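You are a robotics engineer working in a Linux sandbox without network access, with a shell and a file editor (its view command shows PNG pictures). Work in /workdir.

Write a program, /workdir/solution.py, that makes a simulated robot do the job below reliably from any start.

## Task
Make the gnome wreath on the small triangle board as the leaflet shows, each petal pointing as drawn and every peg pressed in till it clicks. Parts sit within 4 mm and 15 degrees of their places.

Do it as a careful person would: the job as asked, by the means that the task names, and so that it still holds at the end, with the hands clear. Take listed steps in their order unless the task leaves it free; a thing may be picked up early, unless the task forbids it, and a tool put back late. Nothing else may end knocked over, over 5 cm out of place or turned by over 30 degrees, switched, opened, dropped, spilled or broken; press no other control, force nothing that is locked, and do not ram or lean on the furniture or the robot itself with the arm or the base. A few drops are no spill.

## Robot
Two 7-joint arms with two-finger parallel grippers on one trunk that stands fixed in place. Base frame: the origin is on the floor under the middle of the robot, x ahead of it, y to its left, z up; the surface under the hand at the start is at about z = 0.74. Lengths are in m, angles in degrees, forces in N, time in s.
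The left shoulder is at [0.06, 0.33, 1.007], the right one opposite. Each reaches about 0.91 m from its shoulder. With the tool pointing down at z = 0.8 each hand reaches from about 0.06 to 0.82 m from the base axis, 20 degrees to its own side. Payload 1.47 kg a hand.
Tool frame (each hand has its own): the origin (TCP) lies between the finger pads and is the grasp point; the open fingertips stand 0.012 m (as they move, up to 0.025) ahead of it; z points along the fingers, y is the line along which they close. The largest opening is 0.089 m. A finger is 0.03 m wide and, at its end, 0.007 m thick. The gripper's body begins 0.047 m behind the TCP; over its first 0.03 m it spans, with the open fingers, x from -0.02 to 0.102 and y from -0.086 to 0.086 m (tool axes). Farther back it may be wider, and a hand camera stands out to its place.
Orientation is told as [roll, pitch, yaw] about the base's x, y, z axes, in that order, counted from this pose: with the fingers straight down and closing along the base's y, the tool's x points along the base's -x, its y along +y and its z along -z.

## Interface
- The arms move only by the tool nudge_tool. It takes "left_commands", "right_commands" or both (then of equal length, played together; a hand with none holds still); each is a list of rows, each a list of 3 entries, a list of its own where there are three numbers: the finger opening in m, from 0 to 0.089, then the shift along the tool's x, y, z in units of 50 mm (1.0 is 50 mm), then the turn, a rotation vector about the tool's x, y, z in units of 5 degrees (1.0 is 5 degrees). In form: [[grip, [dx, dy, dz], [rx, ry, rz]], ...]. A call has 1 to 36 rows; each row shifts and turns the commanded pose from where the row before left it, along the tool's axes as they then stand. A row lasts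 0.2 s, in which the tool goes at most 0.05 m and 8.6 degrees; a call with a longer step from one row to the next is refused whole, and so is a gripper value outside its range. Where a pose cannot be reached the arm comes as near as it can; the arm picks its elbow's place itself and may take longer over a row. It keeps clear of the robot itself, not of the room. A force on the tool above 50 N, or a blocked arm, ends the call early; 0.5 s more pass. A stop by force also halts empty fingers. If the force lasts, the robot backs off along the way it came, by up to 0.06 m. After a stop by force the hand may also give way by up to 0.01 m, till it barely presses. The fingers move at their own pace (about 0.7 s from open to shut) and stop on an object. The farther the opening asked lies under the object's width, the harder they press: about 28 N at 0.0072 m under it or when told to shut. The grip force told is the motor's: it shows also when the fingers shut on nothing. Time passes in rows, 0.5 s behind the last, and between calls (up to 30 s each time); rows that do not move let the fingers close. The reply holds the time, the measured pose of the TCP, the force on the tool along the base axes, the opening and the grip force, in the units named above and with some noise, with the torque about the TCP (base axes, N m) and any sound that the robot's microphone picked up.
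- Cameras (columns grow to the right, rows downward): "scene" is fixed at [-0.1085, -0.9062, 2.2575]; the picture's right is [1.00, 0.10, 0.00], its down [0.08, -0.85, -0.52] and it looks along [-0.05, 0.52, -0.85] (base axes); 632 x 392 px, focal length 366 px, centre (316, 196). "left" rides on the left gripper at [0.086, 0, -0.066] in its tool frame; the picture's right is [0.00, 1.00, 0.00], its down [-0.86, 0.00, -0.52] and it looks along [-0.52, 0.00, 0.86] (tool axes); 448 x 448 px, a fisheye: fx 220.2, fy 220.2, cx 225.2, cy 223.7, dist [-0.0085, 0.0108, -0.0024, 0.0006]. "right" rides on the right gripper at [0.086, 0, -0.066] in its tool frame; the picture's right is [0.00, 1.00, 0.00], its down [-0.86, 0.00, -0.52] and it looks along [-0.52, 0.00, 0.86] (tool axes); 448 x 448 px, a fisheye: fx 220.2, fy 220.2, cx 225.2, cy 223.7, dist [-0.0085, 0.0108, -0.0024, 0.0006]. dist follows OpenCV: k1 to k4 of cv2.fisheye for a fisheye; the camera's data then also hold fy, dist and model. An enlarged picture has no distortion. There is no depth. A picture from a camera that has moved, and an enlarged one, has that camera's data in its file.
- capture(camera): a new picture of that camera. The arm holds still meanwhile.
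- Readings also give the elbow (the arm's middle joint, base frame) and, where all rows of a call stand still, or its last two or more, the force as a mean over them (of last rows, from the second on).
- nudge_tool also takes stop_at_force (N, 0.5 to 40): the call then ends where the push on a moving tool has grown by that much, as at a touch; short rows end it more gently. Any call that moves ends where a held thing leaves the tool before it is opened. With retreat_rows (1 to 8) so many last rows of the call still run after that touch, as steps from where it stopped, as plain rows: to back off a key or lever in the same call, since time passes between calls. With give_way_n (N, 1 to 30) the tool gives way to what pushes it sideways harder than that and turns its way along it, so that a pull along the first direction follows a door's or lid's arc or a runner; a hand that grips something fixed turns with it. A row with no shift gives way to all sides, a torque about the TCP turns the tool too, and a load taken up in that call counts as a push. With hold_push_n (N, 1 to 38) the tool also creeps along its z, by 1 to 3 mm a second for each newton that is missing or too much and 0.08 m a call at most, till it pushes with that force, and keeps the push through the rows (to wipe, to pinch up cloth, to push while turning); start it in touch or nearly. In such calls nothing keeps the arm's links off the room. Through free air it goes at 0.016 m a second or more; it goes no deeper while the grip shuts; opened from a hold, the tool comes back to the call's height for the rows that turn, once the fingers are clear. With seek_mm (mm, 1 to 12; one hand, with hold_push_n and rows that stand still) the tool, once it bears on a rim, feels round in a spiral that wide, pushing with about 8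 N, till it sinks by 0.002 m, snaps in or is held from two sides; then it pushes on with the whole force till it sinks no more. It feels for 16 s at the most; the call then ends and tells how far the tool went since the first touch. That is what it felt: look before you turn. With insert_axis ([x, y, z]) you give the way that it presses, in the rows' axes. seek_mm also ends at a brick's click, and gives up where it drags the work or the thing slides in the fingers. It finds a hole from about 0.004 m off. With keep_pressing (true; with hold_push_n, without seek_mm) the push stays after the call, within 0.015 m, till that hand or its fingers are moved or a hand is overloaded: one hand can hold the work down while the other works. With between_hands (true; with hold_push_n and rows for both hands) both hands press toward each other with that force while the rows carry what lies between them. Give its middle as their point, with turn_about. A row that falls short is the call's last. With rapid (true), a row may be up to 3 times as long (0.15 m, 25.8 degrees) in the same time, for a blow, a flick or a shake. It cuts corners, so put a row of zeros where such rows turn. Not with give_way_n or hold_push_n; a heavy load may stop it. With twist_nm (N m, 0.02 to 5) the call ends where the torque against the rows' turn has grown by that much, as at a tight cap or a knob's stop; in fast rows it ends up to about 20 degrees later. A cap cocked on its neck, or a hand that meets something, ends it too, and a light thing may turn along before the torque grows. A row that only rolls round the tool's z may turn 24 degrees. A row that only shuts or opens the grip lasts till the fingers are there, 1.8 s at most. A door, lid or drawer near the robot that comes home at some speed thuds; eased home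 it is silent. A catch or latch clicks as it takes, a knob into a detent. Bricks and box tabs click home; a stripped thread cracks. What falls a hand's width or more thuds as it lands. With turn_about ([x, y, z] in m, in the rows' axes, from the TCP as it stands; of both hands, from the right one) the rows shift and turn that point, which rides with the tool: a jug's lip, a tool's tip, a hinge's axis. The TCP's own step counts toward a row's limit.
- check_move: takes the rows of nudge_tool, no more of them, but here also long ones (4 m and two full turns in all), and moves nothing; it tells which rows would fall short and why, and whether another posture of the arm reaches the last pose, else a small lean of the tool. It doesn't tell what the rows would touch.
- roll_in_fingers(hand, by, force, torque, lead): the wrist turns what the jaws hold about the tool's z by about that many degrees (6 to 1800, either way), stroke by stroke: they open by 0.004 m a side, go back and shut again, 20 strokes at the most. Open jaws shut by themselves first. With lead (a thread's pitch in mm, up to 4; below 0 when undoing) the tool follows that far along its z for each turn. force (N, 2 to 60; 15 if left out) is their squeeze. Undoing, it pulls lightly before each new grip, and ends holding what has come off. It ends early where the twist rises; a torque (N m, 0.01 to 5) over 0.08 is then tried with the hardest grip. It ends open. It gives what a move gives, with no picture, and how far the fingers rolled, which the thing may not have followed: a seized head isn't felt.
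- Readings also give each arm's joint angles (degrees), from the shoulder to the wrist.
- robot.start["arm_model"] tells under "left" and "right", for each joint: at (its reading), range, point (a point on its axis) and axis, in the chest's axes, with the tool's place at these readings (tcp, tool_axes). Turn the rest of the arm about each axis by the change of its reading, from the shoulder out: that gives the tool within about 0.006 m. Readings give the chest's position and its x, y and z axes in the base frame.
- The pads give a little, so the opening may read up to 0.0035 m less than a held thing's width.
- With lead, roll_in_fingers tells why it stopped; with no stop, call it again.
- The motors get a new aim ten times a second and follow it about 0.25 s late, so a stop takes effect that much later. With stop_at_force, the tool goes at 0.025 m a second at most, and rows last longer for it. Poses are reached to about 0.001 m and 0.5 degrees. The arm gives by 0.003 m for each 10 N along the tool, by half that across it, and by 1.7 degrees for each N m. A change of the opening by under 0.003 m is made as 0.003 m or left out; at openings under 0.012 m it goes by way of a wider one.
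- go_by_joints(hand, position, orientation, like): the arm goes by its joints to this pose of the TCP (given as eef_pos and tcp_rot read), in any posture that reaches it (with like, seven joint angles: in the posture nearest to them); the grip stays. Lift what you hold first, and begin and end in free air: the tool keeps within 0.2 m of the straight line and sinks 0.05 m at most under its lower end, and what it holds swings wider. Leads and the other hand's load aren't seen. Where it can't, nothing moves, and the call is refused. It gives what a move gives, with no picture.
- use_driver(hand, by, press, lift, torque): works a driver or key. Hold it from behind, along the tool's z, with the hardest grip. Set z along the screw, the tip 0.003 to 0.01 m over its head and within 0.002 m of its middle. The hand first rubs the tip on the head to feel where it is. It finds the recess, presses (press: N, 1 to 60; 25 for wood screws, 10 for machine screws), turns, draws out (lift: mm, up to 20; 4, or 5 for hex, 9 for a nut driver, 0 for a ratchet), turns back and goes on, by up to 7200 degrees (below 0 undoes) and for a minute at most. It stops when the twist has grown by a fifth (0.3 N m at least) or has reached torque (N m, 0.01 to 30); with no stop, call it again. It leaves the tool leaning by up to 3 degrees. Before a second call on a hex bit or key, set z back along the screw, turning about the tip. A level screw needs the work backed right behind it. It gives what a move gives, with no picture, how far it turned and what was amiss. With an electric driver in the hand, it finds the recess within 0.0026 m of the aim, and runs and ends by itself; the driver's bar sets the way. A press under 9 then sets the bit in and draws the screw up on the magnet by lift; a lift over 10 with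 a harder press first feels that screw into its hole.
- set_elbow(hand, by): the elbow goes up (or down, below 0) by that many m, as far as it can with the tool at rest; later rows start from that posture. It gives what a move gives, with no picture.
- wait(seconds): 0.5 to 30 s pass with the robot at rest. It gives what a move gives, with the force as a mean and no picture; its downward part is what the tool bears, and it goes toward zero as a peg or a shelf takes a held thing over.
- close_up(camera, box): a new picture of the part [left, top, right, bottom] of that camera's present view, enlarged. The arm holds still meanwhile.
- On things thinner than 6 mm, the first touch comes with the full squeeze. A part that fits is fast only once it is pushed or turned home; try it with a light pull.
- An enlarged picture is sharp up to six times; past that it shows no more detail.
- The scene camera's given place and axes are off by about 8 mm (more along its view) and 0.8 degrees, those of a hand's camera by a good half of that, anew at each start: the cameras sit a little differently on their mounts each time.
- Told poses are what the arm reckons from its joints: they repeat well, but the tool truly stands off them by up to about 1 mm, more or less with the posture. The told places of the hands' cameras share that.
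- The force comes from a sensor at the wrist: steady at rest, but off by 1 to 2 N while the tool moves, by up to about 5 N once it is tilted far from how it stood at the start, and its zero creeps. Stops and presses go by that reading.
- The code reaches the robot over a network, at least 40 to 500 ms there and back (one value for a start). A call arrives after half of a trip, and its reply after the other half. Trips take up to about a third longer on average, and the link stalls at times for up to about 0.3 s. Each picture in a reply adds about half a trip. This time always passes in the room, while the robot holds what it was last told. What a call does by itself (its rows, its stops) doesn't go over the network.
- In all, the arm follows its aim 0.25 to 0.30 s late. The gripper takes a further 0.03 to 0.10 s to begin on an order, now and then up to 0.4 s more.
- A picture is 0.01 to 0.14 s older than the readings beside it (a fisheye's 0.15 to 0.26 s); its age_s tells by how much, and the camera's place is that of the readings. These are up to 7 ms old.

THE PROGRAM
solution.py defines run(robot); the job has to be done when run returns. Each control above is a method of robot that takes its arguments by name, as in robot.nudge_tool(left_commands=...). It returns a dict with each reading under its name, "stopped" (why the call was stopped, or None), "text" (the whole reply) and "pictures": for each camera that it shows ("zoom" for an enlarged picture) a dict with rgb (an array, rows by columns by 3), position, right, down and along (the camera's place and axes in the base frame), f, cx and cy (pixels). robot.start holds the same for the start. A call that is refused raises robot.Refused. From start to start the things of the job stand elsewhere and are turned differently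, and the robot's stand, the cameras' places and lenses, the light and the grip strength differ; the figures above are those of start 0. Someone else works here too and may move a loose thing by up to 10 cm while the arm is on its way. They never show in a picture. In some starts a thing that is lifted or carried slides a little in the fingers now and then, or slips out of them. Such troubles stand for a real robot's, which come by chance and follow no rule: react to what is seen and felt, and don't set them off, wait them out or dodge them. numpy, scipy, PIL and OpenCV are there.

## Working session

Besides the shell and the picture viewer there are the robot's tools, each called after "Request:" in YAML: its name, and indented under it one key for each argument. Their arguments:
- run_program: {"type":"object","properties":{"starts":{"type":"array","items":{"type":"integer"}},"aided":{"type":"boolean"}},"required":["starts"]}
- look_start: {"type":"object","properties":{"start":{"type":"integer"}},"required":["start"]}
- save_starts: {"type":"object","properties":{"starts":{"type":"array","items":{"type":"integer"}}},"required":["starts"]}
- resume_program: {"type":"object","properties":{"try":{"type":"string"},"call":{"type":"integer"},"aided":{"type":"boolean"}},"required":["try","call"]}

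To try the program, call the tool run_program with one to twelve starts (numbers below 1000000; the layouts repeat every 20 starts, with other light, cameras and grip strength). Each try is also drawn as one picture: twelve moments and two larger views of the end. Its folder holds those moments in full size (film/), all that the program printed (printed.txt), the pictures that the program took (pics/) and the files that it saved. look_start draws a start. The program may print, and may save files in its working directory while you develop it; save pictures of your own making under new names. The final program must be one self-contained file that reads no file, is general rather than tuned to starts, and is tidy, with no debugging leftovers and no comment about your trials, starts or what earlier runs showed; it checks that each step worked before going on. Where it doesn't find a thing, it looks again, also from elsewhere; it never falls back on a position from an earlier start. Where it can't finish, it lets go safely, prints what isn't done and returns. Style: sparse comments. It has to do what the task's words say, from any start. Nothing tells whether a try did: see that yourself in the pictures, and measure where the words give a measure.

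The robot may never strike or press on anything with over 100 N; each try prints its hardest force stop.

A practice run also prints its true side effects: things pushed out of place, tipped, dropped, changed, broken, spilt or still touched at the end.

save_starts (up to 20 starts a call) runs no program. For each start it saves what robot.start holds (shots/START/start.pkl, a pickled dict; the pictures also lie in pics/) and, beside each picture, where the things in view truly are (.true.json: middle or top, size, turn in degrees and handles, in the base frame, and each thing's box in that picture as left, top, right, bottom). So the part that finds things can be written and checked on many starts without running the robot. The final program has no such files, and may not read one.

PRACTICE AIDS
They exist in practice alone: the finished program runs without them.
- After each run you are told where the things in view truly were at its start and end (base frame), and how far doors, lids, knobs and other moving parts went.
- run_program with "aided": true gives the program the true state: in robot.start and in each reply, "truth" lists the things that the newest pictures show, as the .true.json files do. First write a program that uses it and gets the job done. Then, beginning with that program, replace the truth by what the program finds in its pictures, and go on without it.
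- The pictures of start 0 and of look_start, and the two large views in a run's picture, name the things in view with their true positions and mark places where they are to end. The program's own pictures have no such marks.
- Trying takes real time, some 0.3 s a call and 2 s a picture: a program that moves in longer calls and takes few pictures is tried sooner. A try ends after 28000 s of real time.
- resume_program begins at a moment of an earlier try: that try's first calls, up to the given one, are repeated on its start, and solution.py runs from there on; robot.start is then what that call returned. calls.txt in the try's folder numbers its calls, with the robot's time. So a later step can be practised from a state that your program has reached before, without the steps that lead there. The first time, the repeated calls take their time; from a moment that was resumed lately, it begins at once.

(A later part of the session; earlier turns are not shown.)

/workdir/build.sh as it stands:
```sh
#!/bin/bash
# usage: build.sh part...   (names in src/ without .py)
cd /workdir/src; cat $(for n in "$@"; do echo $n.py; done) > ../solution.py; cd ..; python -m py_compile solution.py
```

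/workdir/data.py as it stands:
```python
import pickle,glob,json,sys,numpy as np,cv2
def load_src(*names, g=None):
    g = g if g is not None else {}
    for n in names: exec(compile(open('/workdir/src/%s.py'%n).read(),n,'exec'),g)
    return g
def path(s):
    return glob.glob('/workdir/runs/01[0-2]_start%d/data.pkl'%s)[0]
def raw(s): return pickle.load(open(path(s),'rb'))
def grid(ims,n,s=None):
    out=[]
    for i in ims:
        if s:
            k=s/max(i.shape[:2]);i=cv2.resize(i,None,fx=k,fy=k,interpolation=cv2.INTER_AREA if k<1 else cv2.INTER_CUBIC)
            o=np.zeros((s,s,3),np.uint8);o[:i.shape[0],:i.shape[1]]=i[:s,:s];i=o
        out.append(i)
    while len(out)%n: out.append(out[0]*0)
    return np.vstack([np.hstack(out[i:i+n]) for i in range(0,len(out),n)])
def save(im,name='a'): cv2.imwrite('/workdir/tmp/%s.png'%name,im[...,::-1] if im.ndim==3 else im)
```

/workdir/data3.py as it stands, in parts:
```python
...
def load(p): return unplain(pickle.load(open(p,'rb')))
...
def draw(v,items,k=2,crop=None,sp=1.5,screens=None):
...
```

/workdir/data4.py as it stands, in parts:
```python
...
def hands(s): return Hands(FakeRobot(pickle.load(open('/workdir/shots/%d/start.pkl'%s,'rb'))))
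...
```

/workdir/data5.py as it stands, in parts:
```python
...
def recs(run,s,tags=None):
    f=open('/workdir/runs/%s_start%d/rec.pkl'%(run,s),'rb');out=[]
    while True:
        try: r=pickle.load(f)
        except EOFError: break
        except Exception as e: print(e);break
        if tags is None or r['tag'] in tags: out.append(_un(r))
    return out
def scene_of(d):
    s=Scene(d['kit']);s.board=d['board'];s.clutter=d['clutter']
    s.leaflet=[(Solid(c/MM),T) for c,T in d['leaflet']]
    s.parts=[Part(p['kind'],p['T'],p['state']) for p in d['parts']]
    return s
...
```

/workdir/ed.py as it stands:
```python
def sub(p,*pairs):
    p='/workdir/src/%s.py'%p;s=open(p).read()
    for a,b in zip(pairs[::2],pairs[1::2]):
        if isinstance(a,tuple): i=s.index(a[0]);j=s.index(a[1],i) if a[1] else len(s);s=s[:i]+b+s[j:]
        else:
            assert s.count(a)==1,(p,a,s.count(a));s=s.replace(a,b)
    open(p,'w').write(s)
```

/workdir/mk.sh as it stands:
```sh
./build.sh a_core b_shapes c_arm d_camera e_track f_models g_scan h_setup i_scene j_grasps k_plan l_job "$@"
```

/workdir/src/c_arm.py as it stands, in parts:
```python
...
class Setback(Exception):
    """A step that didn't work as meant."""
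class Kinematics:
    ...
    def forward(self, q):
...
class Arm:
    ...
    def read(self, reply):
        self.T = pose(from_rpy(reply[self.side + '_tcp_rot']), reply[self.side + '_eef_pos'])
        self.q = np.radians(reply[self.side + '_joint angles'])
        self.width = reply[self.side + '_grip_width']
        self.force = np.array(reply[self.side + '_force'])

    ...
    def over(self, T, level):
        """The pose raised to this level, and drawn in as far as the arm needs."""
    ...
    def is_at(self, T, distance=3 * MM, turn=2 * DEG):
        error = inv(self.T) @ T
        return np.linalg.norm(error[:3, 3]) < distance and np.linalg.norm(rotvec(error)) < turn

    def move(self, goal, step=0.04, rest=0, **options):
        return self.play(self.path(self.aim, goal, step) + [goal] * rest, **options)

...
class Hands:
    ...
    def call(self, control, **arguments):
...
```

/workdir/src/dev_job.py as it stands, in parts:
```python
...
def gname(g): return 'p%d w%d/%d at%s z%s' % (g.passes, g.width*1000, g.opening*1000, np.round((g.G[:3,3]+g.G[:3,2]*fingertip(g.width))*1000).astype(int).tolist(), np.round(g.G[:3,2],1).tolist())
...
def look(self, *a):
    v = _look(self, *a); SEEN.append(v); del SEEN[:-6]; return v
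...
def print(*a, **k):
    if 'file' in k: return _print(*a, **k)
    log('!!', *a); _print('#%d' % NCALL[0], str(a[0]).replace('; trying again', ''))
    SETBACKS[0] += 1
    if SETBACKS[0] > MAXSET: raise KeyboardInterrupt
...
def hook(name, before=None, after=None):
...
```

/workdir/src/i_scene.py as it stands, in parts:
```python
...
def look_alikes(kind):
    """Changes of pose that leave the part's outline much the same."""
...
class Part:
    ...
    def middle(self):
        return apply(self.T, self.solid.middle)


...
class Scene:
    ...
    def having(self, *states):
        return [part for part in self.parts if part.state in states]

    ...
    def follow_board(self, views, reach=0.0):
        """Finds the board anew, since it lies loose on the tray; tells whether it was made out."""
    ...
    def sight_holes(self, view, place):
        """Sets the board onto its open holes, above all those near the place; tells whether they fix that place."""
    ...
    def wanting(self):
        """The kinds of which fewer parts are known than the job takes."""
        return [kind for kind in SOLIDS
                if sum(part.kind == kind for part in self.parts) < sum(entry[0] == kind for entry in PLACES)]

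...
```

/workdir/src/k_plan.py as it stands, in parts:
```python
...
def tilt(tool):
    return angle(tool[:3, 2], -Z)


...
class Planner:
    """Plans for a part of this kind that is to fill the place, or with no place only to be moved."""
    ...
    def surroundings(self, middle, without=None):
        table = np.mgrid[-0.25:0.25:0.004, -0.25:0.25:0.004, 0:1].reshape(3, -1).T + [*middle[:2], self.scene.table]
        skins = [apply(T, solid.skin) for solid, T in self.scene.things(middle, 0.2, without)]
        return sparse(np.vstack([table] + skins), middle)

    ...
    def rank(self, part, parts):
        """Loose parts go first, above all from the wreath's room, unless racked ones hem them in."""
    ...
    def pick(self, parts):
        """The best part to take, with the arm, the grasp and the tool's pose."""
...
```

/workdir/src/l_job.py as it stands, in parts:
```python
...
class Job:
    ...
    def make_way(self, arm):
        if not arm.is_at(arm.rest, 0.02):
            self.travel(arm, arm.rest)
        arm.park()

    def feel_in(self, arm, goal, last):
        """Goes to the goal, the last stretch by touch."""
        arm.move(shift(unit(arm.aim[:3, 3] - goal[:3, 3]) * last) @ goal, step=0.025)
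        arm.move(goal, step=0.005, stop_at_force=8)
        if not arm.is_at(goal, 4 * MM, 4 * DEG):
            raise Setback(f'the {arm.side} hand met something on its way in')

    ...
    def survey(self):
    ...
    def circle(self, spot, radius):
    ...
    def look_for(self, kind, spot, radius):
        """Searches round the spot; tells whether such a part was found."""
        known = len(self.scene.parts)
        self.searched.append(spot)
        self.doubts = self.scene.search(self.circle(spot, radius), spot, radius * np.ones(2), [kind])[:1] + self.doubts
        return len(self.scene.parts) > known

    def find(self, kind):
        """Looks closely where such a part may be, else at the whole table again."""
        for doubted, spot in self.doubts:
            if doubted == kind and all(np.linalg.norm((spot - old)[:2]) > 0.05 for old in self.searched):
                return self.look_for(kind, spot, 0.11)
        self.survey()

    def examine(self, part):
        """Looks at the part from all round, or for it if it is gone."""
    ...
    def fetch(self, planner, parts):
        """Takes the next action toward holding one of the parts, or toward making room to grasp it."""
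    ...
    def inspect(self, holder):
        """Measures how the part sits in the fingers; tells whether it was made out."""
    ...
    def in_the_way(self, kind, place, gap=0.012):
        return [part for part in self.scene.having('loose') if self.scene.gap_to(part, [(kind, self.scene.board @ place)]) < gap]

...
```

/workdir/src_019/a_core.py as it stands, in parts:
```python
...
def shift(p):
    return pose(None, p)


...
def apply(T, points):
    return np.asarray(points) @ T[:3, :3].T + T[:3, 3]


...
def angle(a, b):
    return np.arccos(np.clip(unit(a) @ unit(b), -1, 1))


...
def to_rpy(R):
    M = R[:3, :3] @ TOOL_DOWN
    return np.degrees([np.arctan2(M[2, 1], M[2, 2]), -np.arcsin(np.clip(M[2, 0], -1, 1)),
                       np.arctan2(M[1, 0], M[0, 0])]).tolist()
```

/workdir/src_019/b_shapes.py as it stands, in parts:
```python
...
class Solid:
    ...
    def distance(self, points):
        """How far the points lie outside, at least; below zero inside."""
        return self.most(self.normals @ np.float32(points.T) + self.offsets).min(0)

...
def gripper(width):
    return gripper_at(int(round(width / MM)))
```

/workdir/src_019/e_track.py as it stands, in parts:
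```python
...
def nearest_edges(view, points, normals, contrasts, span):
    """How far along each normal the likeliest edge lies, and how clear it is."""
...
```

```bash
cd /workdir && cat src/d_camera.py src/g_scan.py; cat data5.py; cat t24.py; cat t20.py; cat lg2.sh ev.sh
```

```text
# ---------------------------------------------------------------- cameras

CAMERA_MOUNT = pose(np.array([Y, [-0.8557, 0, -0.5175], [-0.5175, 0, 0.8557]]).T, [0.086, 0, -0.066])

# From the logarithms of the colours to brightness, red over green and green over blue.
TONES = np.array([[0.2, 1, 0], [0.4, -1, 1], [0.4, 0, -1]], np.float32)


class View:
    """An undistorted picture from a hand's camera, with both hands as they stood."""

    def __init__(self, picture, side, tool, mount, hands, cast=(0, 0, 0)):
        self.rgb = np.ascontiguousarray(picture['rgb'])
        self.f = picture['f']
        self.centre = np.array([picture['cx'], picture['cy']]) - 0.5
        self.side, self.tool, self.hands, self.cast = side, tool, hands, cast
        self.size = np.array(self.rgb.shape[1::-1])
        self.set_mount(mount)

    def set_mount(self, mount):
        self.T = self.tool @ mount
        self.eye = self.T[:3, 3]

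    def relative_to(self, T):
        """Moves the view into this frame."""
        mount = inv(self.tool) @ self.T
        self.tool, self.hands = inv(T) @ self.tool, [(inv(T) @ tool, width) for tool, width in self.hands]
        self.set_mount(mount)
        return self

    def local(self, points):
        return (points - self.eye) @ self.T[:3, :3]

    def project(self, points):
        q = self.local(points)
        return self.f * q[..., :2] / np.maximum(q[..., 2:], 1e-3) + self.centre

    def rays(self, pixels):
        q = (np.asarray(pixels) - self.centre) / self.f
        return np.concatenate([q, np.ones_like(q[..., :1])], axis=-1) @ self.T[:3, :3].T

    def on_level(self, pixels, z):
        d = self.rays(pixels)
        return self.eye + d * (z - self.eye[2]) / np.minimum(d[..., 2:], -1e-3)

    @property
    @lru_cache(maxsize=10)
    def light(self):
        return cv2.GaussianBlur(self.rgb.astype(np.float32), (0, 0), 0.8) + 8

    def tones(self, light):
        """Brightness and colour without the camera's tint. Overexposed white stays white."""
        gains = np.array([self.cast[1], 0, -self.cast[2]])
        return np.minimum(np.log(light) - gains, np.log(263) - gains.max()) @ TONES

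    def sample(self, picture, points):
        pixels = self.project(points).astype(np.float32).reshape(len(points), -1, 2)
        values = cv2.remap(picture, pixels, None, cv2.INTER_LINEAR, borderMode=cv2.BORDER_REPLICATE)
        return values.reshape(points.shape[:-1] + picture.shape[2:])

    def tones_at(self, points):
        return self.tones(self.sample(self.light, points[None])[0])

    def holds(self, pixels, margin=0):
        return np.all((pixels >= margin) & (pixels <= self.size - 1 - margin), axis=-1)


def dark_dots(view, diameter):
    """Middles of the dark dots of about this many pixels across on a pale grey ground."""
    smooth = cv2.GaussianBlur(view.rgb.astype(np.float32), (0, 0), 0.7)
    size = 2 * int(diameter * 1.1) + 3
    ground = cv2.morphologyEx(smooth, cv2.MORPH_CLOSE, cv2.getStructuringElement(cv2.MORPH_ELLIPSE, (size, size)))
    depth = 1 - smooth[..., 2] / (ground[..., 2] + 1)
    labels, _ = ndimage.label((depth > 0.3) & (ground[..., 2] > 0.45 * np.median(ground[..., 2])))
    dots = []
    for k, (rows, cols) in enumerate(ndimage.find_objects(labels)):
        blob = labels[rows, cols] == k + 1
        if not 0.12 * diameter ** 2 < blob.sum() < 2.5 * diameter ** 2 or blob.mean() < 0.5:
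            continue
        top, left = max(rows.start - 2, 0), max(cols.start - 2, 0)
        weight = np.clip((depth[top:rows.stop + 2, left:cols.stop + 2] - 0.12) / 0.35, 0, 1)
        row, col = ndimage.center_of_mass(weight)
        dots.append((left + col, top + row))
    return np.array(dots).reshape(-1, 2)


def match_pattern(points, pattern, tolerance):
    """The level pose that lays the most pattern points on the points, and how many it lays."""
    found, model = points[:, 0] + 1j * points[:, 1], pattern[:, 0] + 1j * pattern[:, 1]
    i, j = np.triu_indices(len(found), 1)
    a, b = np.nonzero(np.abs(model[:, None] - model) > 0.07)
    m, n = np.nonzero(np.abs(np.abs(found[i] - found[j])[:, None] - np.abs(model[a] - model[b])) < tolerance)
    if not len(m):
        return None, 0
    turn = np.exp(1j * np.angle((found[j] - found[i])[m] / (model[b] - model[a])[n]))
    origin = (found[i] + found[j])[m] / 2 - turn * (model[a] + model[b])[n] / 2
    laid = origin[:, None] + turn[:, None] * model
    miss = cKDTree(points[:, :2]).query(np.stack([laid.real, laid.imag], -1), distance_upper_bound=tolerance)[0]
    k = np.argmin(np.minimum(miss, tolerance).sum(1))
    T = pose(rot(Z * np.angle(turn[k])), [origin[k].real, origin[k].imag, points[0, 2]])
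    return T, int((miss[k] < tolerance).sum())


def colour_cast(views, board):
    """The tint that a camera gives the grey board."""
    spots = apply(board, np.array([(x, y, 0) for x in range(-30, 31, 10) for y in range(-130, 60, 10)]) * MM)
    tones = [view.tones_at(spots)[view.holds(view.project(spots))] for view in views]
    return np.median(np.vstack(tones), axis=0) * [0, 1, 1]


# ---------------------------------------------------------------- finding things

def edge_map(view, level, cell, low, high):
    """The picture's edge directions as laid on a level plane, and that map's corner."""
    height = view.eye[2] - level
    low = np.maximum(np.minimum(low, view.eye[:2] + 1.5 * (low - view.eye[:2])), view.eye[:2] - height)
    high = np.minimum(np.maximum(high, view.eye[:2] + 1.5 * (high - view.eye[:2])), view.eye[:2] + height)
    if np.any(high - low < 10 * cell):
        return None
    spots = np.dstack(np.meshgrid(np.arange(low[0], high[0], cell), np.arange(low[1], high[1], cell), [level]))
    soft = cv2.GaussianBlur(np.log(view.light) @ TONES, (0, 0), 1.3 * cell * view.f / height)
    flat = view.sample(soft @ np.float32([[1, 0], [0, 1.2], [0, 1.2]]), spots)
    slopes = np.dstack([cv2.Sobel(flat, -1, 1, 0), cv2.Sobel(flat, -1, 0, 1)]) / np.float32(8 * cell / MM)
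    size = np.linalg.norm(slopes, axis=-1) + 1e-6
    peak = cv2.dilate(size, np.ones((5, 5), np.uint8))
    seen = view.holds(view.project(spots), 2) & (np.linalg.norm(spots - view.eye, axis=-1) < 1.42 * height)
    slopes *= (seen * (size / peak) ** 1.2 / np.hypot(size, 0.02))[..., None]
    return slopes, np.dstack([(slopes ** 2).sum(-1), seen]).astype(np.float32), low


def edge_cloud(views, low, high, table, cell):
    """Points in space where the pictures agree on an edge: a sweep of level planes, strip by strip."""
    if high[1] - low[1] > 0.3:
        cut = (low[1] + high[1]) / 2
        strips = (low, np.array([high[0], cut])), (np.array([low[0], cut]), high)
        return np.vstack([edge_cloud(views, *strip, table, cell) for strip in strips])
    maps = [(view.eye, edge_map(view, table, cell, low, high)) for view in views]
    size = np.ceil((high - low) / cell).astype(int)
    best, heights = np.zeros((2, size[1], size[0]), np.float32)
    for z in table + np.arange(-1.5, 85, 1.5) * MM:
        total, tally = np.zeros((size[1], size[0], 4), np.float32), np.zeros((size[1], size[0], 2), np.float32)
        for eye, (slopes, counts, corner) in (entry for entry in maps if entry[1]):
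            scale = (eye[2] - table) / (eye[2] - z)
            offset = (eye[:2] + scale * (low - eye[:2]) - corner) / cell
            first = np.clip(-offset / scale, 0, size).astype(int)
            last = np.clip((counts.shape[1::-1] - offset) / scale, 0, size).astype(int)
            if np.all(last > first):
                M = np.c_[scale * np.eye(2), offset + scale * first]
                for source, target in ((slopes, total), (counts, tally)):
                    target[first[1]:last[1], first[0]:last[0]] += cv2.warpAffine(
                        source, M, (last - first).tolist(), flags=cv2.INTER_LINEAR | cv2.WARP_INVERSE_MAP)
        pairs = tally[..., 1] * (tally[..., 1] - 1)
        agreement = cv2.GaussianBlur((np.einsum('ijk,ijk->ij', total, total) - tally[..., 0]) / (pairs + 4), (0, 0), 0.8)
        heights[agreement > best] = z
        best = np.maximum(best, agreement)
    rows, cols = np.nonzero((best > 0.17) & (best > 0.87 * cv2.dilate(best, np.ones((3, 3), np.uint8))))
    return np.c_[low[0] + cell * cols, low[1] + cell * rows, heights[rows, cols]]


def clumps(points, gap, least):
    """The groups of at least so many points that hang together, the largest first."""
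    pairs = cKDTree(points).query_pairs(gap, output_type='ndarray')
    links = coo_matrix((np.ones(len(pairs)), pairs.T), shape=(len(points),) * 2)
    labels = connected_components(links, directed=False)[1]
    counts = np.bincount(labels)
    return [points[labels == k] for k in np.argsort(-counts) if counts[k] >= least]


@lru_cache(maxsize=None)
def outlines(solid):
    """The solid's silhouette from every side, padded to one length, with weights."""
    sides = directions(250)
    found = [solid.outline(solid.middle + 0.25 * side, solid.radius / 10)[0] - solid.middle for side in sides]
    count = max(map(len, found))
    return (sides, np.array([np.resize(points, (count, 3)) for points in found]),
            np.array([np.arange(count) < len(points) for points in found]))


def guesses(solid, cloud, clump, table, starts=500):
    """Poses whose silhouettes from above lie along the cloud, at the clump; the best first."""
    cell, chance = 2 * MM, np.random.default_rng(len(cloud))
    low = cloud.min(0) - 0.02
    grid = np.full(np.ceil((cloud.max(0) + 0.02 - low) / cell).astype(int), -1)
    grid[tuple(((cloud - low) / cell).astype(int).T)] = np.arange(len(cloud))
    nearest = grid[tuple(ndimage.distance_transform_edt(grid < 0, return_distances=False, return_indices=True))]
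    sides, shapes, valid = outlines(solid)
    seeds = clump[chance.integers(len(clump), size=60)]
    seeds = np.array([cloud[np.linalg.norm(cloud - seed, axis=1) < solid.radius].mean(0) for seed in seeds])
    p = seeds[chance.integers(60, size=starts)] + chance.normal(0, 4 * MM, (starts, 3))
    R = Rotation.from_quat(chance.normal(size=(starts, 4))).as_matrix()
    for k, soft in enumerate(np.geomspace(8 * MM, 1.8 * MM, 18)):
        side = (R[:, 2] @ sides.T).argmax(1)
        points = shapes[side] @ R.transpose(0, 2, 1) + p[:, None]
        cells = np.clip(((points - low) / cell).astype(int), 0, np.array(grid.shape) - 1)
        pull = cloud[nearest[cells[..., 0], cells[..., 1], cells[..., 2]]] - points
        match = valid[side] / (1 + (pull ** 2).sum(-1) / soft ** 2)
        sunk = np.maximum(table - (points[..., 2]).min(1), 0)
        merit = (match - 0.45 * valid[side]).sum(1) - sunk / MM
        weights = (match ** 2 / (match ** 2).sum(1, keepdims=True))[..., None]
        centre = (weights * points).sum(1)
        arms = points - centre[:, None]
        spread = (weights * arms).transpose(0, 2, 1) @ arms
        inertia = np.trace(spread, axis1=1, axis2=2)[:, None, None] * np.eye(3) - spread + 1e-6 * np.eye(3)
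        turn = np.linalg.solve(inertia, (weights * np.cross(arms, pull)).sum(1)[..., None])[..., 0]
        step = Rotation.from_rotvec(1.5 * turn).as_matrix()
        R, p = step @ R, (step @ (p - centre)[..., None])[..., 0] + centre + 1.5 * (weights * pull).sum(1)
        keep = np.argsort(-merit)[:len(p) // 2 if k in (3, 7) else len(p)]
        R, p = R[keep], p[keep]
    return [pose(r, middle - r @ solid.middle) for r, middle in zip(R, p)]


def alike(solid, A, B, tolerance):
    """Whether the solid fills much the same space at both poses."""
    probes = np.vstack([piece[[0, len(piece) // 2, -1]] for piece in solid.pieces])
    return solid.distance(apply(inv(B) @ A, probes)).max() < tolerance


def colour_share(kind, T, views, screens):
    """How much of what the pictures show at this pose has the part's colour."""
    points = apply(T, SOLIDS[kind].skin[::5])
    votes = [[False]]
    for view in views:
        seen = points[in_sight(view, points, screens)]
        if len(seen):
            votes.append(has_colour(kind, view.tones_at(seen)))
    return np.concatenate(votes).mean()


def beside_colour(kind, cloud, views):
    """The cloud's points that most pictures show next to the part's colour."""
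    votes, counts = np.zeros((2, len(cloud)))
    for view in views if len(cloud) else []:
        size = 2 * int(2.5 * MM * view.f / (view.eye[2] - cloud[0, 2]) + 0.5) + 1
        mask = cv2.medianBlur(has_colour(kind, view.tones(view.light)).astype(np.uint8), 3)
        seen = view.holds(view.project(cloud))
        if seen.any():
            votes[seen] += view.sample(cv2.dilate(mask, np.ones((size, size), np.uint8)), cloud[seen, None])[:, 0]
            counts[seen] += 1
    return cloud[votes > 0.6 * counts]


def from_above(views, point):
    return [view for view in views if angle(view.eye - point, Z) < 42 * DEG and view.holds(view.project(point), 10)]


def distinct(solid, poses, count):
    chosen = []
    for T in poses:
        if len(chosen) < count and not any(alike(solid, T, other, 4 * MM) for other in chosen):
            chosen.append(T)
    return chosen
exec(open('/workdir/data4.py').read())
def _un(o):
    if isinstance(o,dict):
        if o.get('view') is True:
            o=dict(o); o['rgb']=cv2.imdecode(o['png'],-1); return V(o)
        return {k:_un(v) for k,v in o.items()}
    if isinstance(o,list): return [_un(v) for v in o]
    return o
def recs(run,s,tags=None):
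    f=open('/workdir/runs/%s_start%d/rec.pkl'%(run,s),'rb');out=[]
    while True:
        try: r=pickle.load(f)
        except EOFError: break
        except Exception as e: print(e);break
        if tags is None or r['tag'] in tags: out.append(_un(r))
    return out
def scene_of(d):
    s=Scene(d['kit']);s.board=d['board'];s.clutter=d['clutter']
    s.leaflet=[(Solid(c/MM),T) for c,T in d['leaflet']]
    s.parts=[Part(p['kind'],p['T'],p['state']) for p in d['parts']]
    return s
def delta(A, B, at=0 * Z):
    return '%s mm %s deg' % (np.round((apply(B, at) - apply(A, at)) / MM, 1).tolist(), np.round(rotvec(B[:3, :3] @ A[:3, :3].T) / DEG).astype(int).tolist())
exec(open('data5.py').read())
R=recs('024',38,['last'])
for c,p,rpy,w in ((514,[.5505,-.0465,.7944],[32.1,-17.2,-133.7],.025),(558,[.4881,-.4424,.8101],[11.2,29.6,27.9],.0336),(647,[.4778,-.4598,.8114],[-24.2,-12.0,-161.2],.0327)):
    r=min(R,key=lambda r:abs(r['call']-c));sc=scene_of(r['scene']);T=pose(from_rpy(rpy),p);PT=r['part']['T']
    print(c,'stem tilt',int(angle(PT[:3,2],Z)/DEG),'foot',PT[:3,3].round(3),'in tool',apply(inv(T@shift(.03*Z)),PT[:3,3]).round(4))
    for d in (18,22,26,30):
        P=apply(T@shift(d*MM*Z),gripper(w).skin)
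        print('  ',d,'racks %.1f table %.1f self %.1f leaflet %.1f'%(RACKS.distance(apply(inv(sc.kit),P)).min()/MM,(P[:,2].min()-sc.table)/MM,SOLIDS['white petal'].distance(apply(inv(PT),P)).min()/MM,sc.leaflet[0][0].distance(apply(inv(sc.leaflet[0][1]),P)).min()/MM))
exec(open('data5.py').read())
r=[r for r in recs('024',38,['lookfor']) if r['call']==340][0];sc=scene_of(r['scene']);views=r['views']
spot=r['spot'];solid=SOLIDS['white petal']
cloud=edge_cloud(views,spot[:2]-.14,spot[:2]+.14,sc.table,1.25*MM);cloud=cloud[cloud[:,2]>sc.table+2.5*MM]
un=sc.unexplained(cloud,sc.things(spot,1));col=beside_colour('white petal',un,views)
cl=clumps(col,7*MM,30);ims=[]
for c in cl:
    if np.linalg.norm(c.mean(0)[:2]-[.44,-.093])>.06: continue
    nearby=col[cKDTree(c).query(col)[0]<solid.radius]
    starts=distinct(solid,guesses(solid,nearby,c,sc.table),8);vs=from_above(views,c.mean(0))
    fit,sure=sc.refit('white petal',starts,vs);th=sc.things(c.mean(0),.12)
    print(len(c),len(vs),apply(fit.T,solid.middle),fit.score,sure,colour_share('white petal',fit.T,vs,th),sc.overlap(solid,fit.T,th))
    ims+=[draw(v,[(solid,fit.T)],2,crop=.075) for v in views]
cv2.imwrite('tmp/a.png',grid(ims[:10],5,260)[...,::-1])
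#!/bin/bash
# compact calls: lg2.sh run start from to
W=400 ./lg.sh $1 $2 $3 $4 | sed -e "s/insert_axis: \[[^]]*\]//" -e 's/ e [0-9.]* */ /' -e 's/the [a-z]* tool went since the first touch/went/' -e 's/stop_at_force: /sf/' -e 's/hold_push_n: /push/' -e 's/seek_mm: /seek/' -e 's/hand out of reach,approached as far as the arm can/OOR/' -e 's/\[0\.\([0-9]\)/[.\1/g' -e 's/,0\.\([0-9]\)/,.\1/g' -e 's/-0\./-./g' -e 's/w 0\./w./' | { if [ -z "$Q" ]; then sed -e 's/q \[[^]]*\]//'; else cat; fi; } | cut -c1-${C:-190}
#!/bin/bash
# compact events with call numbers: ev.sh run start [from to]
awk -v a=${3:-0} -v b=${4:-99999} '/^   #/{n=substr($1,2)+0;next} n>=a&&n<=b{print n,$0}' /workdir/runs/$1_start$2/log.txt | grep -v refused | sed -e 's/, /,/g' -e 's/ petal//' -e 's/ mm / /' -e 's/ deg//' -e 's/\([[ ,-]\)0\.\([0-9]\)/\1.\2/g' -e 's/\.0\([],]\)/\1/g' -e 's/; trying again//' -e 's/HANDOVER from/HO/' -e 's/INSPECT/INS/' -e 's/  */ /g' -e 's/ tilts* / t/' -e 's/ skew 0//' | cut -c1-120
```

```bash
cd /workdir && cp -r src src_024 && cat > p30.py <<'EOF'
from ed import sub
# 1 elbow
sub('c_arm',
('    def park(self):', 'class Hands:'),
'''    def repose(self, control, **arguments):
        """Asks for a change of posture, which the job can do without."""
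        with suppress(Setback):
            self.hands.call(control, hand=self.side, **arguments)
            self.aim = self.T

    def raise_elbow(self):
        """The elbow drifts sideways from move to move, till the shoulder would turn over."""
        if abs(self.kin.forward(self.q)[2][3] @ Z) > 0.35:
            self.repose('set_elbow', by=0.3)

    def park(self):
        """Goes out of the way and back to its usual posture."""
        if not self.is_at(self.rest, 0.02):
            self.move(self.rest)
        if np.abs(self.q - np.radians(REST_JOINTS)).max() > 30 * DEG:
            self.repose('go_by_joints', position=self.rest[:3, 3].tolist(), orientation=to_rpy(self.rest), like=REST_JOINTS)


''')
sub('a_core','from collections import namedtuple\n','from collections import namedtuple\nfrom contextlib import suppress\n')
sub('l_job',
'''        if arm.is_twisted and goal is not arm.rest:
            self.make_way(arm)
        level''','''        arm.raise_elbow()
        if arm.is_twisted and not arm.part and goal is not arm.rest:
            self.make_way(arm)
        level''',
'''        for tool in ring:
            arm.move(tool, rest=2)
''','''        for tool in ring:
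            arm.raise_elbow()
            arm.move(tool, rest=2)
''',
'''        if holder.is_twisted:
            self.make_way(holder)
        shown =''','''        shown =''',
'''            if views:
                holder.move(T, rest=2)
''','''            if views:
                holder.raise_elbow()
                holder.move(T, rest=2)
''',
# 2 board
('        hover = arm.aim\n','    # ---- handling parts'),
'''        hover, found = arm.aim, False
        for aside in (0, 0.06, -0.06):
            if aside:
                arm.move(hover @ shift(aside * Y), rest=2)
            view = arm.look(apply(self.scene.board, place[:3, 3] / 2), 0.16)
            arm.part.T = arm.T @ inv(arm.grasp.G)
            found = found or self.scene.follow_board([view], 0.02)
            if self.scene.sight_holes(view, place):
                found = True
                break
        if not found:
            self.survey()
            raise Setback("the board isn't where it was")
        if aside:
            arm.move(hover)

''',
# 4 doubts
('    def look_for(self, kind, spot, radius):','    def examine('),
'''    def look_for(self, spot, radius):
        """Searches round the spot for the missing parts."""
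        self.searched.append(spot)
        views = self.circle(spot, radius)
        self.doubts = self.scene.search(views, spot, radius * np.ones(2))[:1] + self.doubts

    def follow_doubt(self):
        """Searches the likeliest new spot for a missing part; tells whether there was such a spot."""
        for kind, spot in self.doubts:
            if kind in self.scene.wanting() and all(np.linalg.norm((spot - old)[:2]) > 0.05 for old in self.searched):
                self.look_for(spot, 0.11)
                return True
        return False

''',
'''        scene.parts.remove(part)
        if not self.look_for(part.kind, part.middle, 0.14) and part.state == 'dropped':
            self.survey()
''','''        known, self.searched = len(scene.parts), []
        scene.parts.remove(part)
        self.look_for(part.middle, 0.14)
        if len(scene.parts) < known:
            self.survey()
''',
"np.array([0.29, 0.56]), scene.wanting())","np.array([0.29, 0.56]))",
'''            return self.examine(part)
        for part in scene.having('loose'):
            if part.kind == kind and part.examined''','''            return self.examine(part)
        if len(self.searched) < 4 and self.follow_doubt():
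            return None
        for part in scene.having('loose'):
            if part.kind == kind and part.examined''',
"        return self.fetch(planner, parts) if parts else self.find(kind)\n",
"        return self.fetch(planner, parts) if parts else self.follow_doubt() or self.survey()\n",
"self.failures, self.searched, self.scene.strictness = [], [], 1.0","self.failures, self.scene.strictness = [], 1.0",
# 5 look-alikes
"        changes = look_alikes(part.kind)\n","        changes = [np.eye(4)] if part.from_rack and part.kind not in BALLS else look_alikes(part.kind)\n",
"        part.state, part.examined, part.empty_grips, part.tamps = 'held', False, 0, 0\n",
"        part.from_rack &= part.state != 'loose'\n        part.state, part.examined, part.empty_grips, part.tamps, part.tries = 'held', False, 0, 0, 0\n",
"        if part.kind == kind and not self.in_the_way(kind, place) and (part.examined or self.inspect(holder)):",
"        part.tries += 1\n        if part.kind == kind and part.tries < 6 and not self.in_the_way(kind, place) and (part.examined or self.inspect(holder)):",
# 6
'''    def feel_in(self, arm, goal, last):
        """Goes to the goal, the last stretch by touch."""''','''    def feel_in(self, arm, goal, last, short=0.0):
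        """Goes to the goal, the last stretch by touch, or at least to so far short of it."""''',
"        if not arm.is_at(goal, 4 * MM, 4 * DEG):\n","        if not any(arm.is_at(goal @ shift(-back * Z), 4 * MM, 4 * DEG) for back in (0, short)):\n",
"self.feel_in(arm, part.T @ G, 0.03)","self.feel_in(arm, part.T @ G, 0.03, 4 * MM)",
)
sub('i_scene',
"def search(self, views, middle, span, kinds):","def search(self, views, middle, span):",
"        for kind in kinds:\n            solid, coloured","        for kind in self.wanting():\n            solid, coloured",
"        self.examined = state == 'racked'\n        self.misses, self.empty_grips, self.tamps, self.clicked = [], 0, 0, False",
"        self.examined = self.from_rack = state == 'racked'\n        self.misses, self.clicked = [], False\n        self.empty_grips = self.tamps = self.tries = 0",
"        return fit.score > least_score and colour_share","        return (fit.score > least_score or fit.trace > 0.51) and colour_share",
)
# 3 faint
sub('e_track',
"and how clear it is.","and how strong it is.",
"peaks[best] / (peaks[best] + 0.03)","peaks[best]",
"offsets, clear = nearest_edges(","offsets, strength = nearest_edges(",
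"normals[seen] @ right, offsets, clear])","normals[seen] @ right, offsets, strength])",
"Fit = namedtuple('Fit', 'T score merit')","Fit = namedtuple('Fit', 'T score trace merit')",
'''    Its merit counts the matches beyond those expected by chance. Two more unknowns are fitted: the
    sway, a sideways error of the camera's place, and how far blur makes the outline swell.''',
'''    The trace is that share with faint edges counted too, and the merit counts the matches beyond
    those expected by chance. Two more unknowns are fitted: the sway, a sideways error of the
    camera's place, and how far blur makes the outline swell.''',
"sideways, offsets, clear = outline_edges","sideways, offsets, strength = outline_edges",
"return Fit(T, 0.0, -np.inf)","return Fit(T, 0.0, 0.0, -np.inf)",
"        step = np.zeros(8)\n","        step, clear = np.zeros(8), strength / (strength + 0.03)\n",
"        matches = clear * np.exp(-((offsets - J @ step) / MM) ** 2)\n","        near = np.exp(-((offsets - J @ step) / MM) ** 2)\n",
"    return Fit(T, matches.mean(), (matches - chance).sum() / len(views))",
"    return Fit(T, np.mean(near * clear), np.mean(near * strength / (strength + 0.008)), np.sum(near * clear - chance) / len(views))",
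)
sub('dev_job',
("hook('look_for'","hook('pick'"),
"hook('look_for', lambda j, *a: len(j.scene.parts), lambda j, n, spot, *a: (rec('lookfor', views=SEEN[-5:], spot=spot, scene=j.scene), log('LOOKFOR', spot.round(3), len(j.scene.parts) - n, j.scene.wanting())))\n",
("    log('!!', *a); _print(","    SETBACKS[0] += 1"),
"""    log('!!', *a); text = str(a[0]).replace('; trying again', '')[:90]
    if text not in SAID or 'trying' not in a[0]: _print('#%d' % NCALL[0], text)
    SAID.add(text)
""",
"SETBACKS = [0];","SAID = set(); SETBACKS = [0];")
sub('dev_log',
"    r = _call(self, control, **k)\n","""    try:
        r = _call(self, control, **k)
    except Setback as e:
        NCALL[0] += 1; log('REFUSED', control, str(e)[:200]); raise
""")
EOF
python3 p30.py && ./mk.sh dev_log dev_job && cat data4.py data3.py | head -60; grep -h "where it was" runs/0[12]*/log.txt | sort | uniq -c; cat runs/024_start28/calls.txt | tail -5; grep -h -m1 refused runs/024_start28/log.txt
```

```text
from data import *
import time
exec(open('/workdir/data3.py').read().replace("'i_scene',","'i_scene','j_grasps','k_plan',"))
class FakeRobot:
    def __init__(s,start): s.start=start
def hands(s): return Hands(FakeRobot(pickle.load(open('/workdir/shots/%d/start.pkl'%s,'rb'))))
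def gname(g): return 'p%d w%d/%d at%s z%s'%(g.passes,g.width*1000,g.opening*1000,np.round((g.G[:3,3]+g.G[:3,2]*fingertip(g.width))*1000).astype(int).tolist(),np.round(g.G[:3,2],1).tolist())
from data import *
import time
load_src('a_core','b_shapes','c_arm','d_camera','e_track','f_models','g_scan','h_setup','i_scene',g=globals())
S3=[1,2,4,9,10,13,15,18,19]
def V(d): return View(d,d['side'],d['tool'],d['mount'],d['hands'],d['cast'])
def unplain(o):
    if isinstance(o,dict): return V(o) if o.get('view') is True else {k:unplain(v) for k,v in o.items()}
    if isinstance(o,list): return [unplain(v) for v in o]
    return o
def load(p): return unplain(pickle.load(open(p,'rb')))
def d3(s): return load('/workdir/runs/015_start%d/data.pkl'%s)
def show(P,lo,hi,tab,cell=.001):
    n=np.ceil((hi-lo)/cell).astype(int)+2;im=np.zeros((n[1],n[0],3),np.uint8)
    col=cv2.applyColorMap(np.clip((P[:,2]-tab)/.085*235+20,0,255).astype(np.uint8)[None],cv2.COLORMAP_TURBO)[0,:,::-1]
    u=((P[:,:2]-lo)/cell+.5).astype(int)
    for a in(0,1):
        for b in(0,1): im[u[:,1]+a,u[:,0]+b]=col
    return im
def draw(v,items,k=2,crop=None,sp=1.5,screens=None):
    im=cv2.resize(np.clip(255*(v.rgb/255.)**0.8,0,255).astype(np.uint8),None,fx=k,fy=k,interpolation=cv2.INTER_CUBIC)
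    for it in items:
        solid,T=it[:2]
        p,n,_=solid.outline(apply(inv(T),v.eye),sp*MM);p=apply(T,p)
        if screens is not None: p=p[in_sight(v,p+n@T[:3,:3].T*MM,screens)]
        for u in np.clip((v.project(p)+.5)*k-.5,-1e4,1e4): cv2.circle(im,(int(u[0]*16),int(u[1]*16)),12,it[2] if len(it)>2 else (0,255,0),-1,cv2.LINE_AA,4)
    if crop:
        solid,T=items[0][:2];c=apply(T,solid.middle);u=v.project(c)*k;r=int(k*np.linalg.norm(v.project(c+crop*np.array(across(unit(c-v.eye))))-v.project(c),axis=1).mean())
        r=min(max(r,20),900);im=cv2.getRectSubPix(im,(2*r,2*r),(float(u[0]),float(u[1])))
    return im
def truth(s): return json.load(open(glob.glob('/workdir/shots/%d/pics/*scene*.true.json'%s)[0]))['things']
      4 !! the board isn't where it was; trying again
     13 !! the left hand didn't get where it was sent; trying again
      2 !! the red petal isn't where it was; trying again
      1 !! the right hand didn't get where it was sent; trying again
460 953.6 s nudge_tool
461 955.4 s nudge_tool
462 957.2 s nudge_tool
463 959.0 s nudge_tool
464 961.5 s nudge_tool
!! go_by_joints was refused (it found no way there; nothing moved); trying again
```

```bash
cd /workdir && python3 - <<'EOF'
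from ed import sub
sub('l_job',"        if len(scene.parts) < known:\n","        if len(scene.parts) < known and part.state == 'dropped':\n")
EOF
grep '^   #' runs/024_start28/log.txt | tail -1 | cut -c1-60; grep -c refused runs/024_start28/log.txt
cat > t30.py <<'EOF'
# gap of each loose pick vs outcome
exec(open('data5.py').read())
import re,sys
out=[]
for d in sorted(glob.glob('runs/019_start*')+glob.glob('runs/024_start*')):
    run,s=re.match(r'runs/(\d+)_start(\d+)',d).groups();s=int(s)
    L=open(d+'/log.txt').read().split('\n')
    n=0;picks=[]
    for l in L:
        if l.startswith('   #'): n=int(l.split()[0][1:])
        elif l.startswith('PICK'): picks.append([n,l,'ok'])
        elif l.startswith('!!') and picks and n-picks[-1][0]<12 and picks[-1][2]=='ok' and 'refused' not in l: picks[-1][2]=l[3:40]
    try: R=[]; f=open(d+'/rec.pkl','rb')
    except: continue
    while True:
        try: r=pickle.load(f)
        except Exception: break
        if r['tag']=='last': r['views']=[dict(tool=r['views'][0]['tool'],hands=r['views'][0]['hands'])];R.append(r)
    for n,l,res in picks:
        if 'loose' not in l: continue
        r=[r for r in R if n<r['call']<n+9]
        if not r: continue
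        r=r[0];sc=scene_of(r['scene']);tool=r['views'][0]['tool']@shift(.07*Z)
        w,o=[int(v)*MM for v in re.search(r'w(\d+)/(\d+)',l).groups()]
        part=min(sc.parts,key=lambda p:np.abs(p.T-r['part']['T']).sum())
        pts=Planner(None,sc,part.kind).surroundings(part.middle,part)
        gap=min(gripper(x).distance(apply(inv(tool),pts)).min() for x in (w,o))/MM
        out.append((gap,run,s,n,part.kind,res))
for o in sorted(out)[:28]: print('%.1f'%o[0],*o[1:])
print(len(out),[o for o in sorted(out)[28:] if o[-1]!='ok'])
EOF
export OMP_NUM_THREADS=1 OPENBLAS_NUM_THREADS=1; timeout 500 python3 t30.py
```

```text
   #464 961.5 nudge l 9  [0.3588, 0.5406, 1.0491] [-0.2, 0.1
23
-4.7 024 38 512 white petal the right hand met something on its w
-4.2 024 38 644 white petal the right hand met something on its w
-3.7 024 38 661 white petal ok
-3.7 024 38 553 white petal the right hand met something on its w
-3.3 019 27 403 white petal the white petal slipped out; trying a
-1.9 024 38 572 white petal ok
-1.6 019 27 432 white petal the fingers didn't close on the white
-1.1 019 27 629 white petal ok
-1.1 019 27 894 red petal ok
-0.3 024 30 239 white petal ok
0.0 019 35 1073 snowflake ok
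0.3 019 27 1119 red petal the fingers didn't close on the red p
0.3 019 35 205 white petal ok
0.5 019 35 697 red petal ok
0.5 024 28 171 white petal ok
0.6 019 27 1201 red petal ok
0.8 019 27 1100 red petal the fingers didn't close on the red p
0.9 019 27 1082 red petal the right hand didn't get where it wa
0.9 019 27 1084 red petal the red petal isn't where it was; try
1.3 019 35 591 white petal ok
1.4 024 21 463 nose ok
1.6 024 29 1190 pompom ok
1.8 024 21 113 white petal ok
2.0 024 38 156 white petal ok
2.4 024 38 112 white petal ok
2.4 019 25 112 white petal ok
2.5 024 29 171 white petal ok
2.8 019 23 112 white petal ok
81 [(np.float32(7.1388144), '019', 27, 684, 'white petal', 'the white petal slipped out; trying a')]
```

```bash
cd /workdir && python3 - <<'EOF'
from ed import sub
sub('dev_log',"NCALL[0] += 1; log('REFUSED'","log('REFUSED'")
sub('k_plan',"least=-4","least=-2.5")
EOF
cat > t31.py <<'EOF'
exec(open('data5.py').read())
H=hands(38)
R=recs('024',38,['last'])
ims=[]
for c in (514,558,574,647,663):
    r=min(R,key=lambda r:abs(r['call']-c));sc=scene_of(r['scene'])
    part=min(sc.parts,key=lambda p:np.abs(p.T-r['part']['T']).sum());part.examined=True
    t=time.time();pl=Planner(H,sc,part.kind);cost,ch=pl.pick([part])
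    print(r['call'],part.middle.round(3),'stem tilt',int(angle(part.T[:3,2],Z)/DEG),'cost %.1f'%(cost-pl.rank(part,[part])),ch and (ch[1].side,gname(ch[2]),int(tilt(ch[3])/DEG),'gap %.1f'%(min(gripper(x).distance(apply(inv(ch[3]),pl.surroundings(part.middle,part))).min() for x in (ch[2].width,ch[2].opening))/MM)),'%.1fs'%(time.time()-t))
    ims.append(draw(r['views'][0],[(part.solid,part.T)],1))
cv2.imwrite('tmp/a.png',grid(ims,5,300)[...,::-1])
EOF
export OMP_NUM_THREADS=1 OPENBLAS_NUM_THREADS=1; timeout 500 python3 t31.py; ./ev.sh 024 38 480 700 | head -60
```

```text
486 === FILL white [22,-94,]
486 PICK white racked [ .255 -.402 .782] right p0 w17/33 at[-5,0,6] z[,,-1] t0
488 LAST .56 [,-.4,] [0,0,0]
504 INS .54 w14.4 [-1.1,-.1,-.4] [0,-1,0]
504 PRESS right t0 goal [ .4124 -.1946 .7922]
506 BOARD .74 [-.1,-.9,-] [0,0,0]
512 === FILL white [-22,-94,]
512 PICK white loose [ .587 -.039 .748] right p0 w17/26 at[-5,0,6] z[,,-1] t36 skew 16
514 LAST .62 [-1.3,-.5,] [0,0,-2]
516 !! the right hand met something on its way in
517 PICK white racked [ .444 -.509 .782] right p0 w17/26 at[-5,0,6] z[,,-1] t0
519 LAST .72 [-.1,1,-] [0,0,-1]
533 INS .54 w12.9 [-,.2,-1.9] [0,3,0]
533 PRESS right t3 goal [ .3676 -.1925 .7905]
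535 BOARD .77 [.7,.3,-] [0,0,0]
542 === FILL white [66,-81,]
553 EXAMINE white [ .499 -.428 .753] True [-.8,-.3,-1.6] [-4,2,-1]
553 PICK white loose [ .499 -.428 .753] right p0 w17/33 at[-5,0,6] z[,,-1] t31 skew 16
558 LAST .75 [-.4,.1,-] [0,0,0]
560 !! the right hand met something on its way in
572 EXAMINE white [ .581 -.467 .756] True [-.3,-.3,-1] [0,1,1]
572 PICK white loose [ .581 -.467 .756] right p2 w17/33 at[-5,0,10] z[-.7,,.7] t29
575 LAST .60 [.3,2,] [0,0,-1]
589 INS .49 w12.9 [-.2,.3,-3.1] [0,-1,0]
589 HO right p1 w11/27 at[48,10,33] z[-.2,1,-.1] t43 43
606 INS .65 w3.9 [,.4,-1.9] [0,0,0]
606 HO left p0 w17/33 at[-5,0,6] z[,,-1] t50 50
626 INS .53 w12.9 [.2,-.1,.6] [0,0,0]
626 PRESS right t0 goal [ .4566 -.1808 .7934]
628 BOARD .87 [-.5,-.4,-] [0,0,0]
633 === FILL white [-66,-81,]
644 EXAMINE white [ .499 -.428 .752] True [.5,-,-.4] [0,0,0]
644 PICK white loose [ .499 -.428 .752] right p0 w17/33 at[-2,0,6] z[.3,,-.9] t26
647 LAST .61 [-.2,-.3,] [0,0,0]
649 !! the right hand met something on its way in
661 EXAMINE white [ .588 -.039 .747] True [5,-.8,-.1] [1,6,5]
661 PICK white loose [ .588 -.039 .747] left p0 w17/33 at[-5,0,6] z[,,-1] t33 skew 16
665 LAST .69 [.5,-1,-] [0,0,1]
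679 INS .72 w12.9 [1.2,.1,-3.5] [0,3,0]
679 PRESS left t2 goal [ .3242 -.1797 .7922]
681 BOARD .84 [-.4,-.9,] [0,0,0]
687 === FILL brim [,,]
687 PICK brim racked [.446 .168 .775] left p0 w31/47 at[0,0,11] z[,,-1] t0
689 LAST .64 [-.2,-.4,] [0,0,0]Traceback (most recent call last):
  File "/workdir/t31.py", line 2, in <module>
    H=hands(38)
  File "<string>", line 6, in hands
FileNotFoundError: [Errno 2] No such file or directory: '/workdir/shots/38/start.pkl'
```

View /workdir/tmp/a.png

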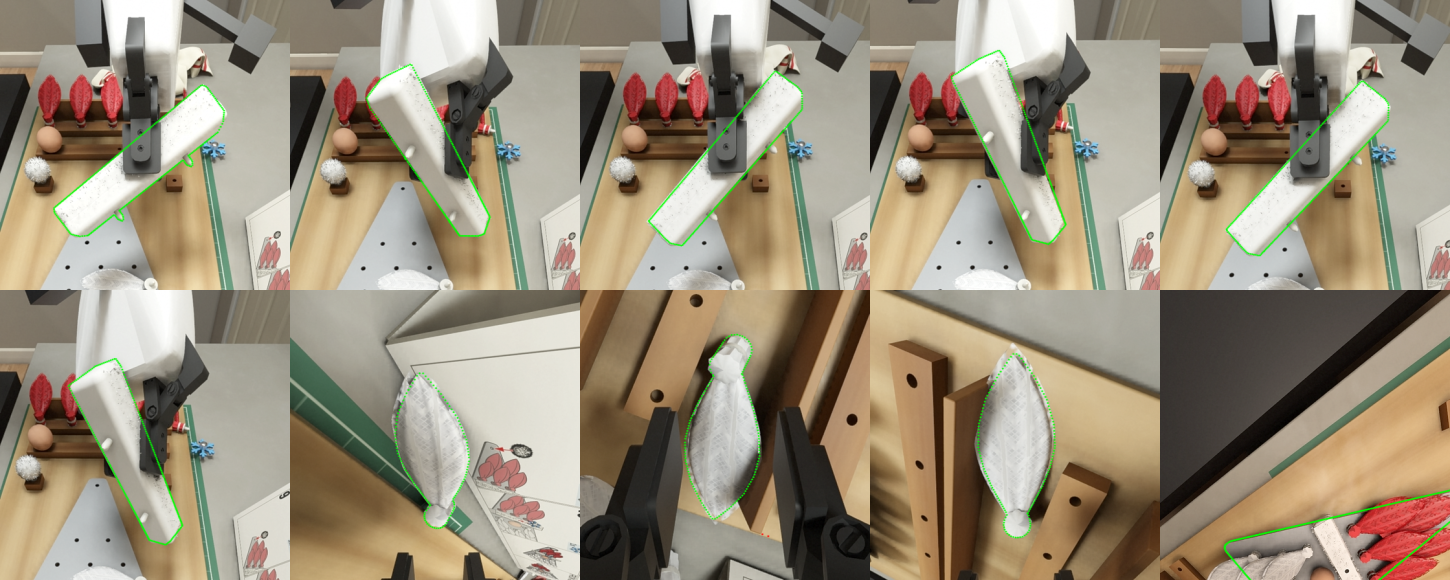

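```bash
cd /workdir && ls shots | head -30 | tr '\n' ' '; sed -i 's/hands(38)/hands(18)/' t31.py; export OMP_NUM_THREADS=1 OPENBLAS_NUM_THREADS=1; timeout 500 python3 t31.py
```

```text
0 1 10 1000 1001 1002 1003 1004 1005 1006 1007 1008 1009 1010 1011 1012 1013 1014 1015 1016 1017 1018 1019 1020 1021 1022 1023 1024 1025 1026 514 [ 0.586 -0.04   0.748] stem tilt 50 cost inf None 1.7s
558 [ 0.499 -0.428  0.753] stem tilt 39 cost inf None 0.8s
575 [ 0.581 -0.465  0.756] stem tilt 159 cost inf None 0.7s
647 [ 0.499 -0.428  0.752] stem tilt 39 cost inf None 0.8s
665 [ 0.588 -0.04   0.747] stem tilt 46 cost inf None 0.7s
```

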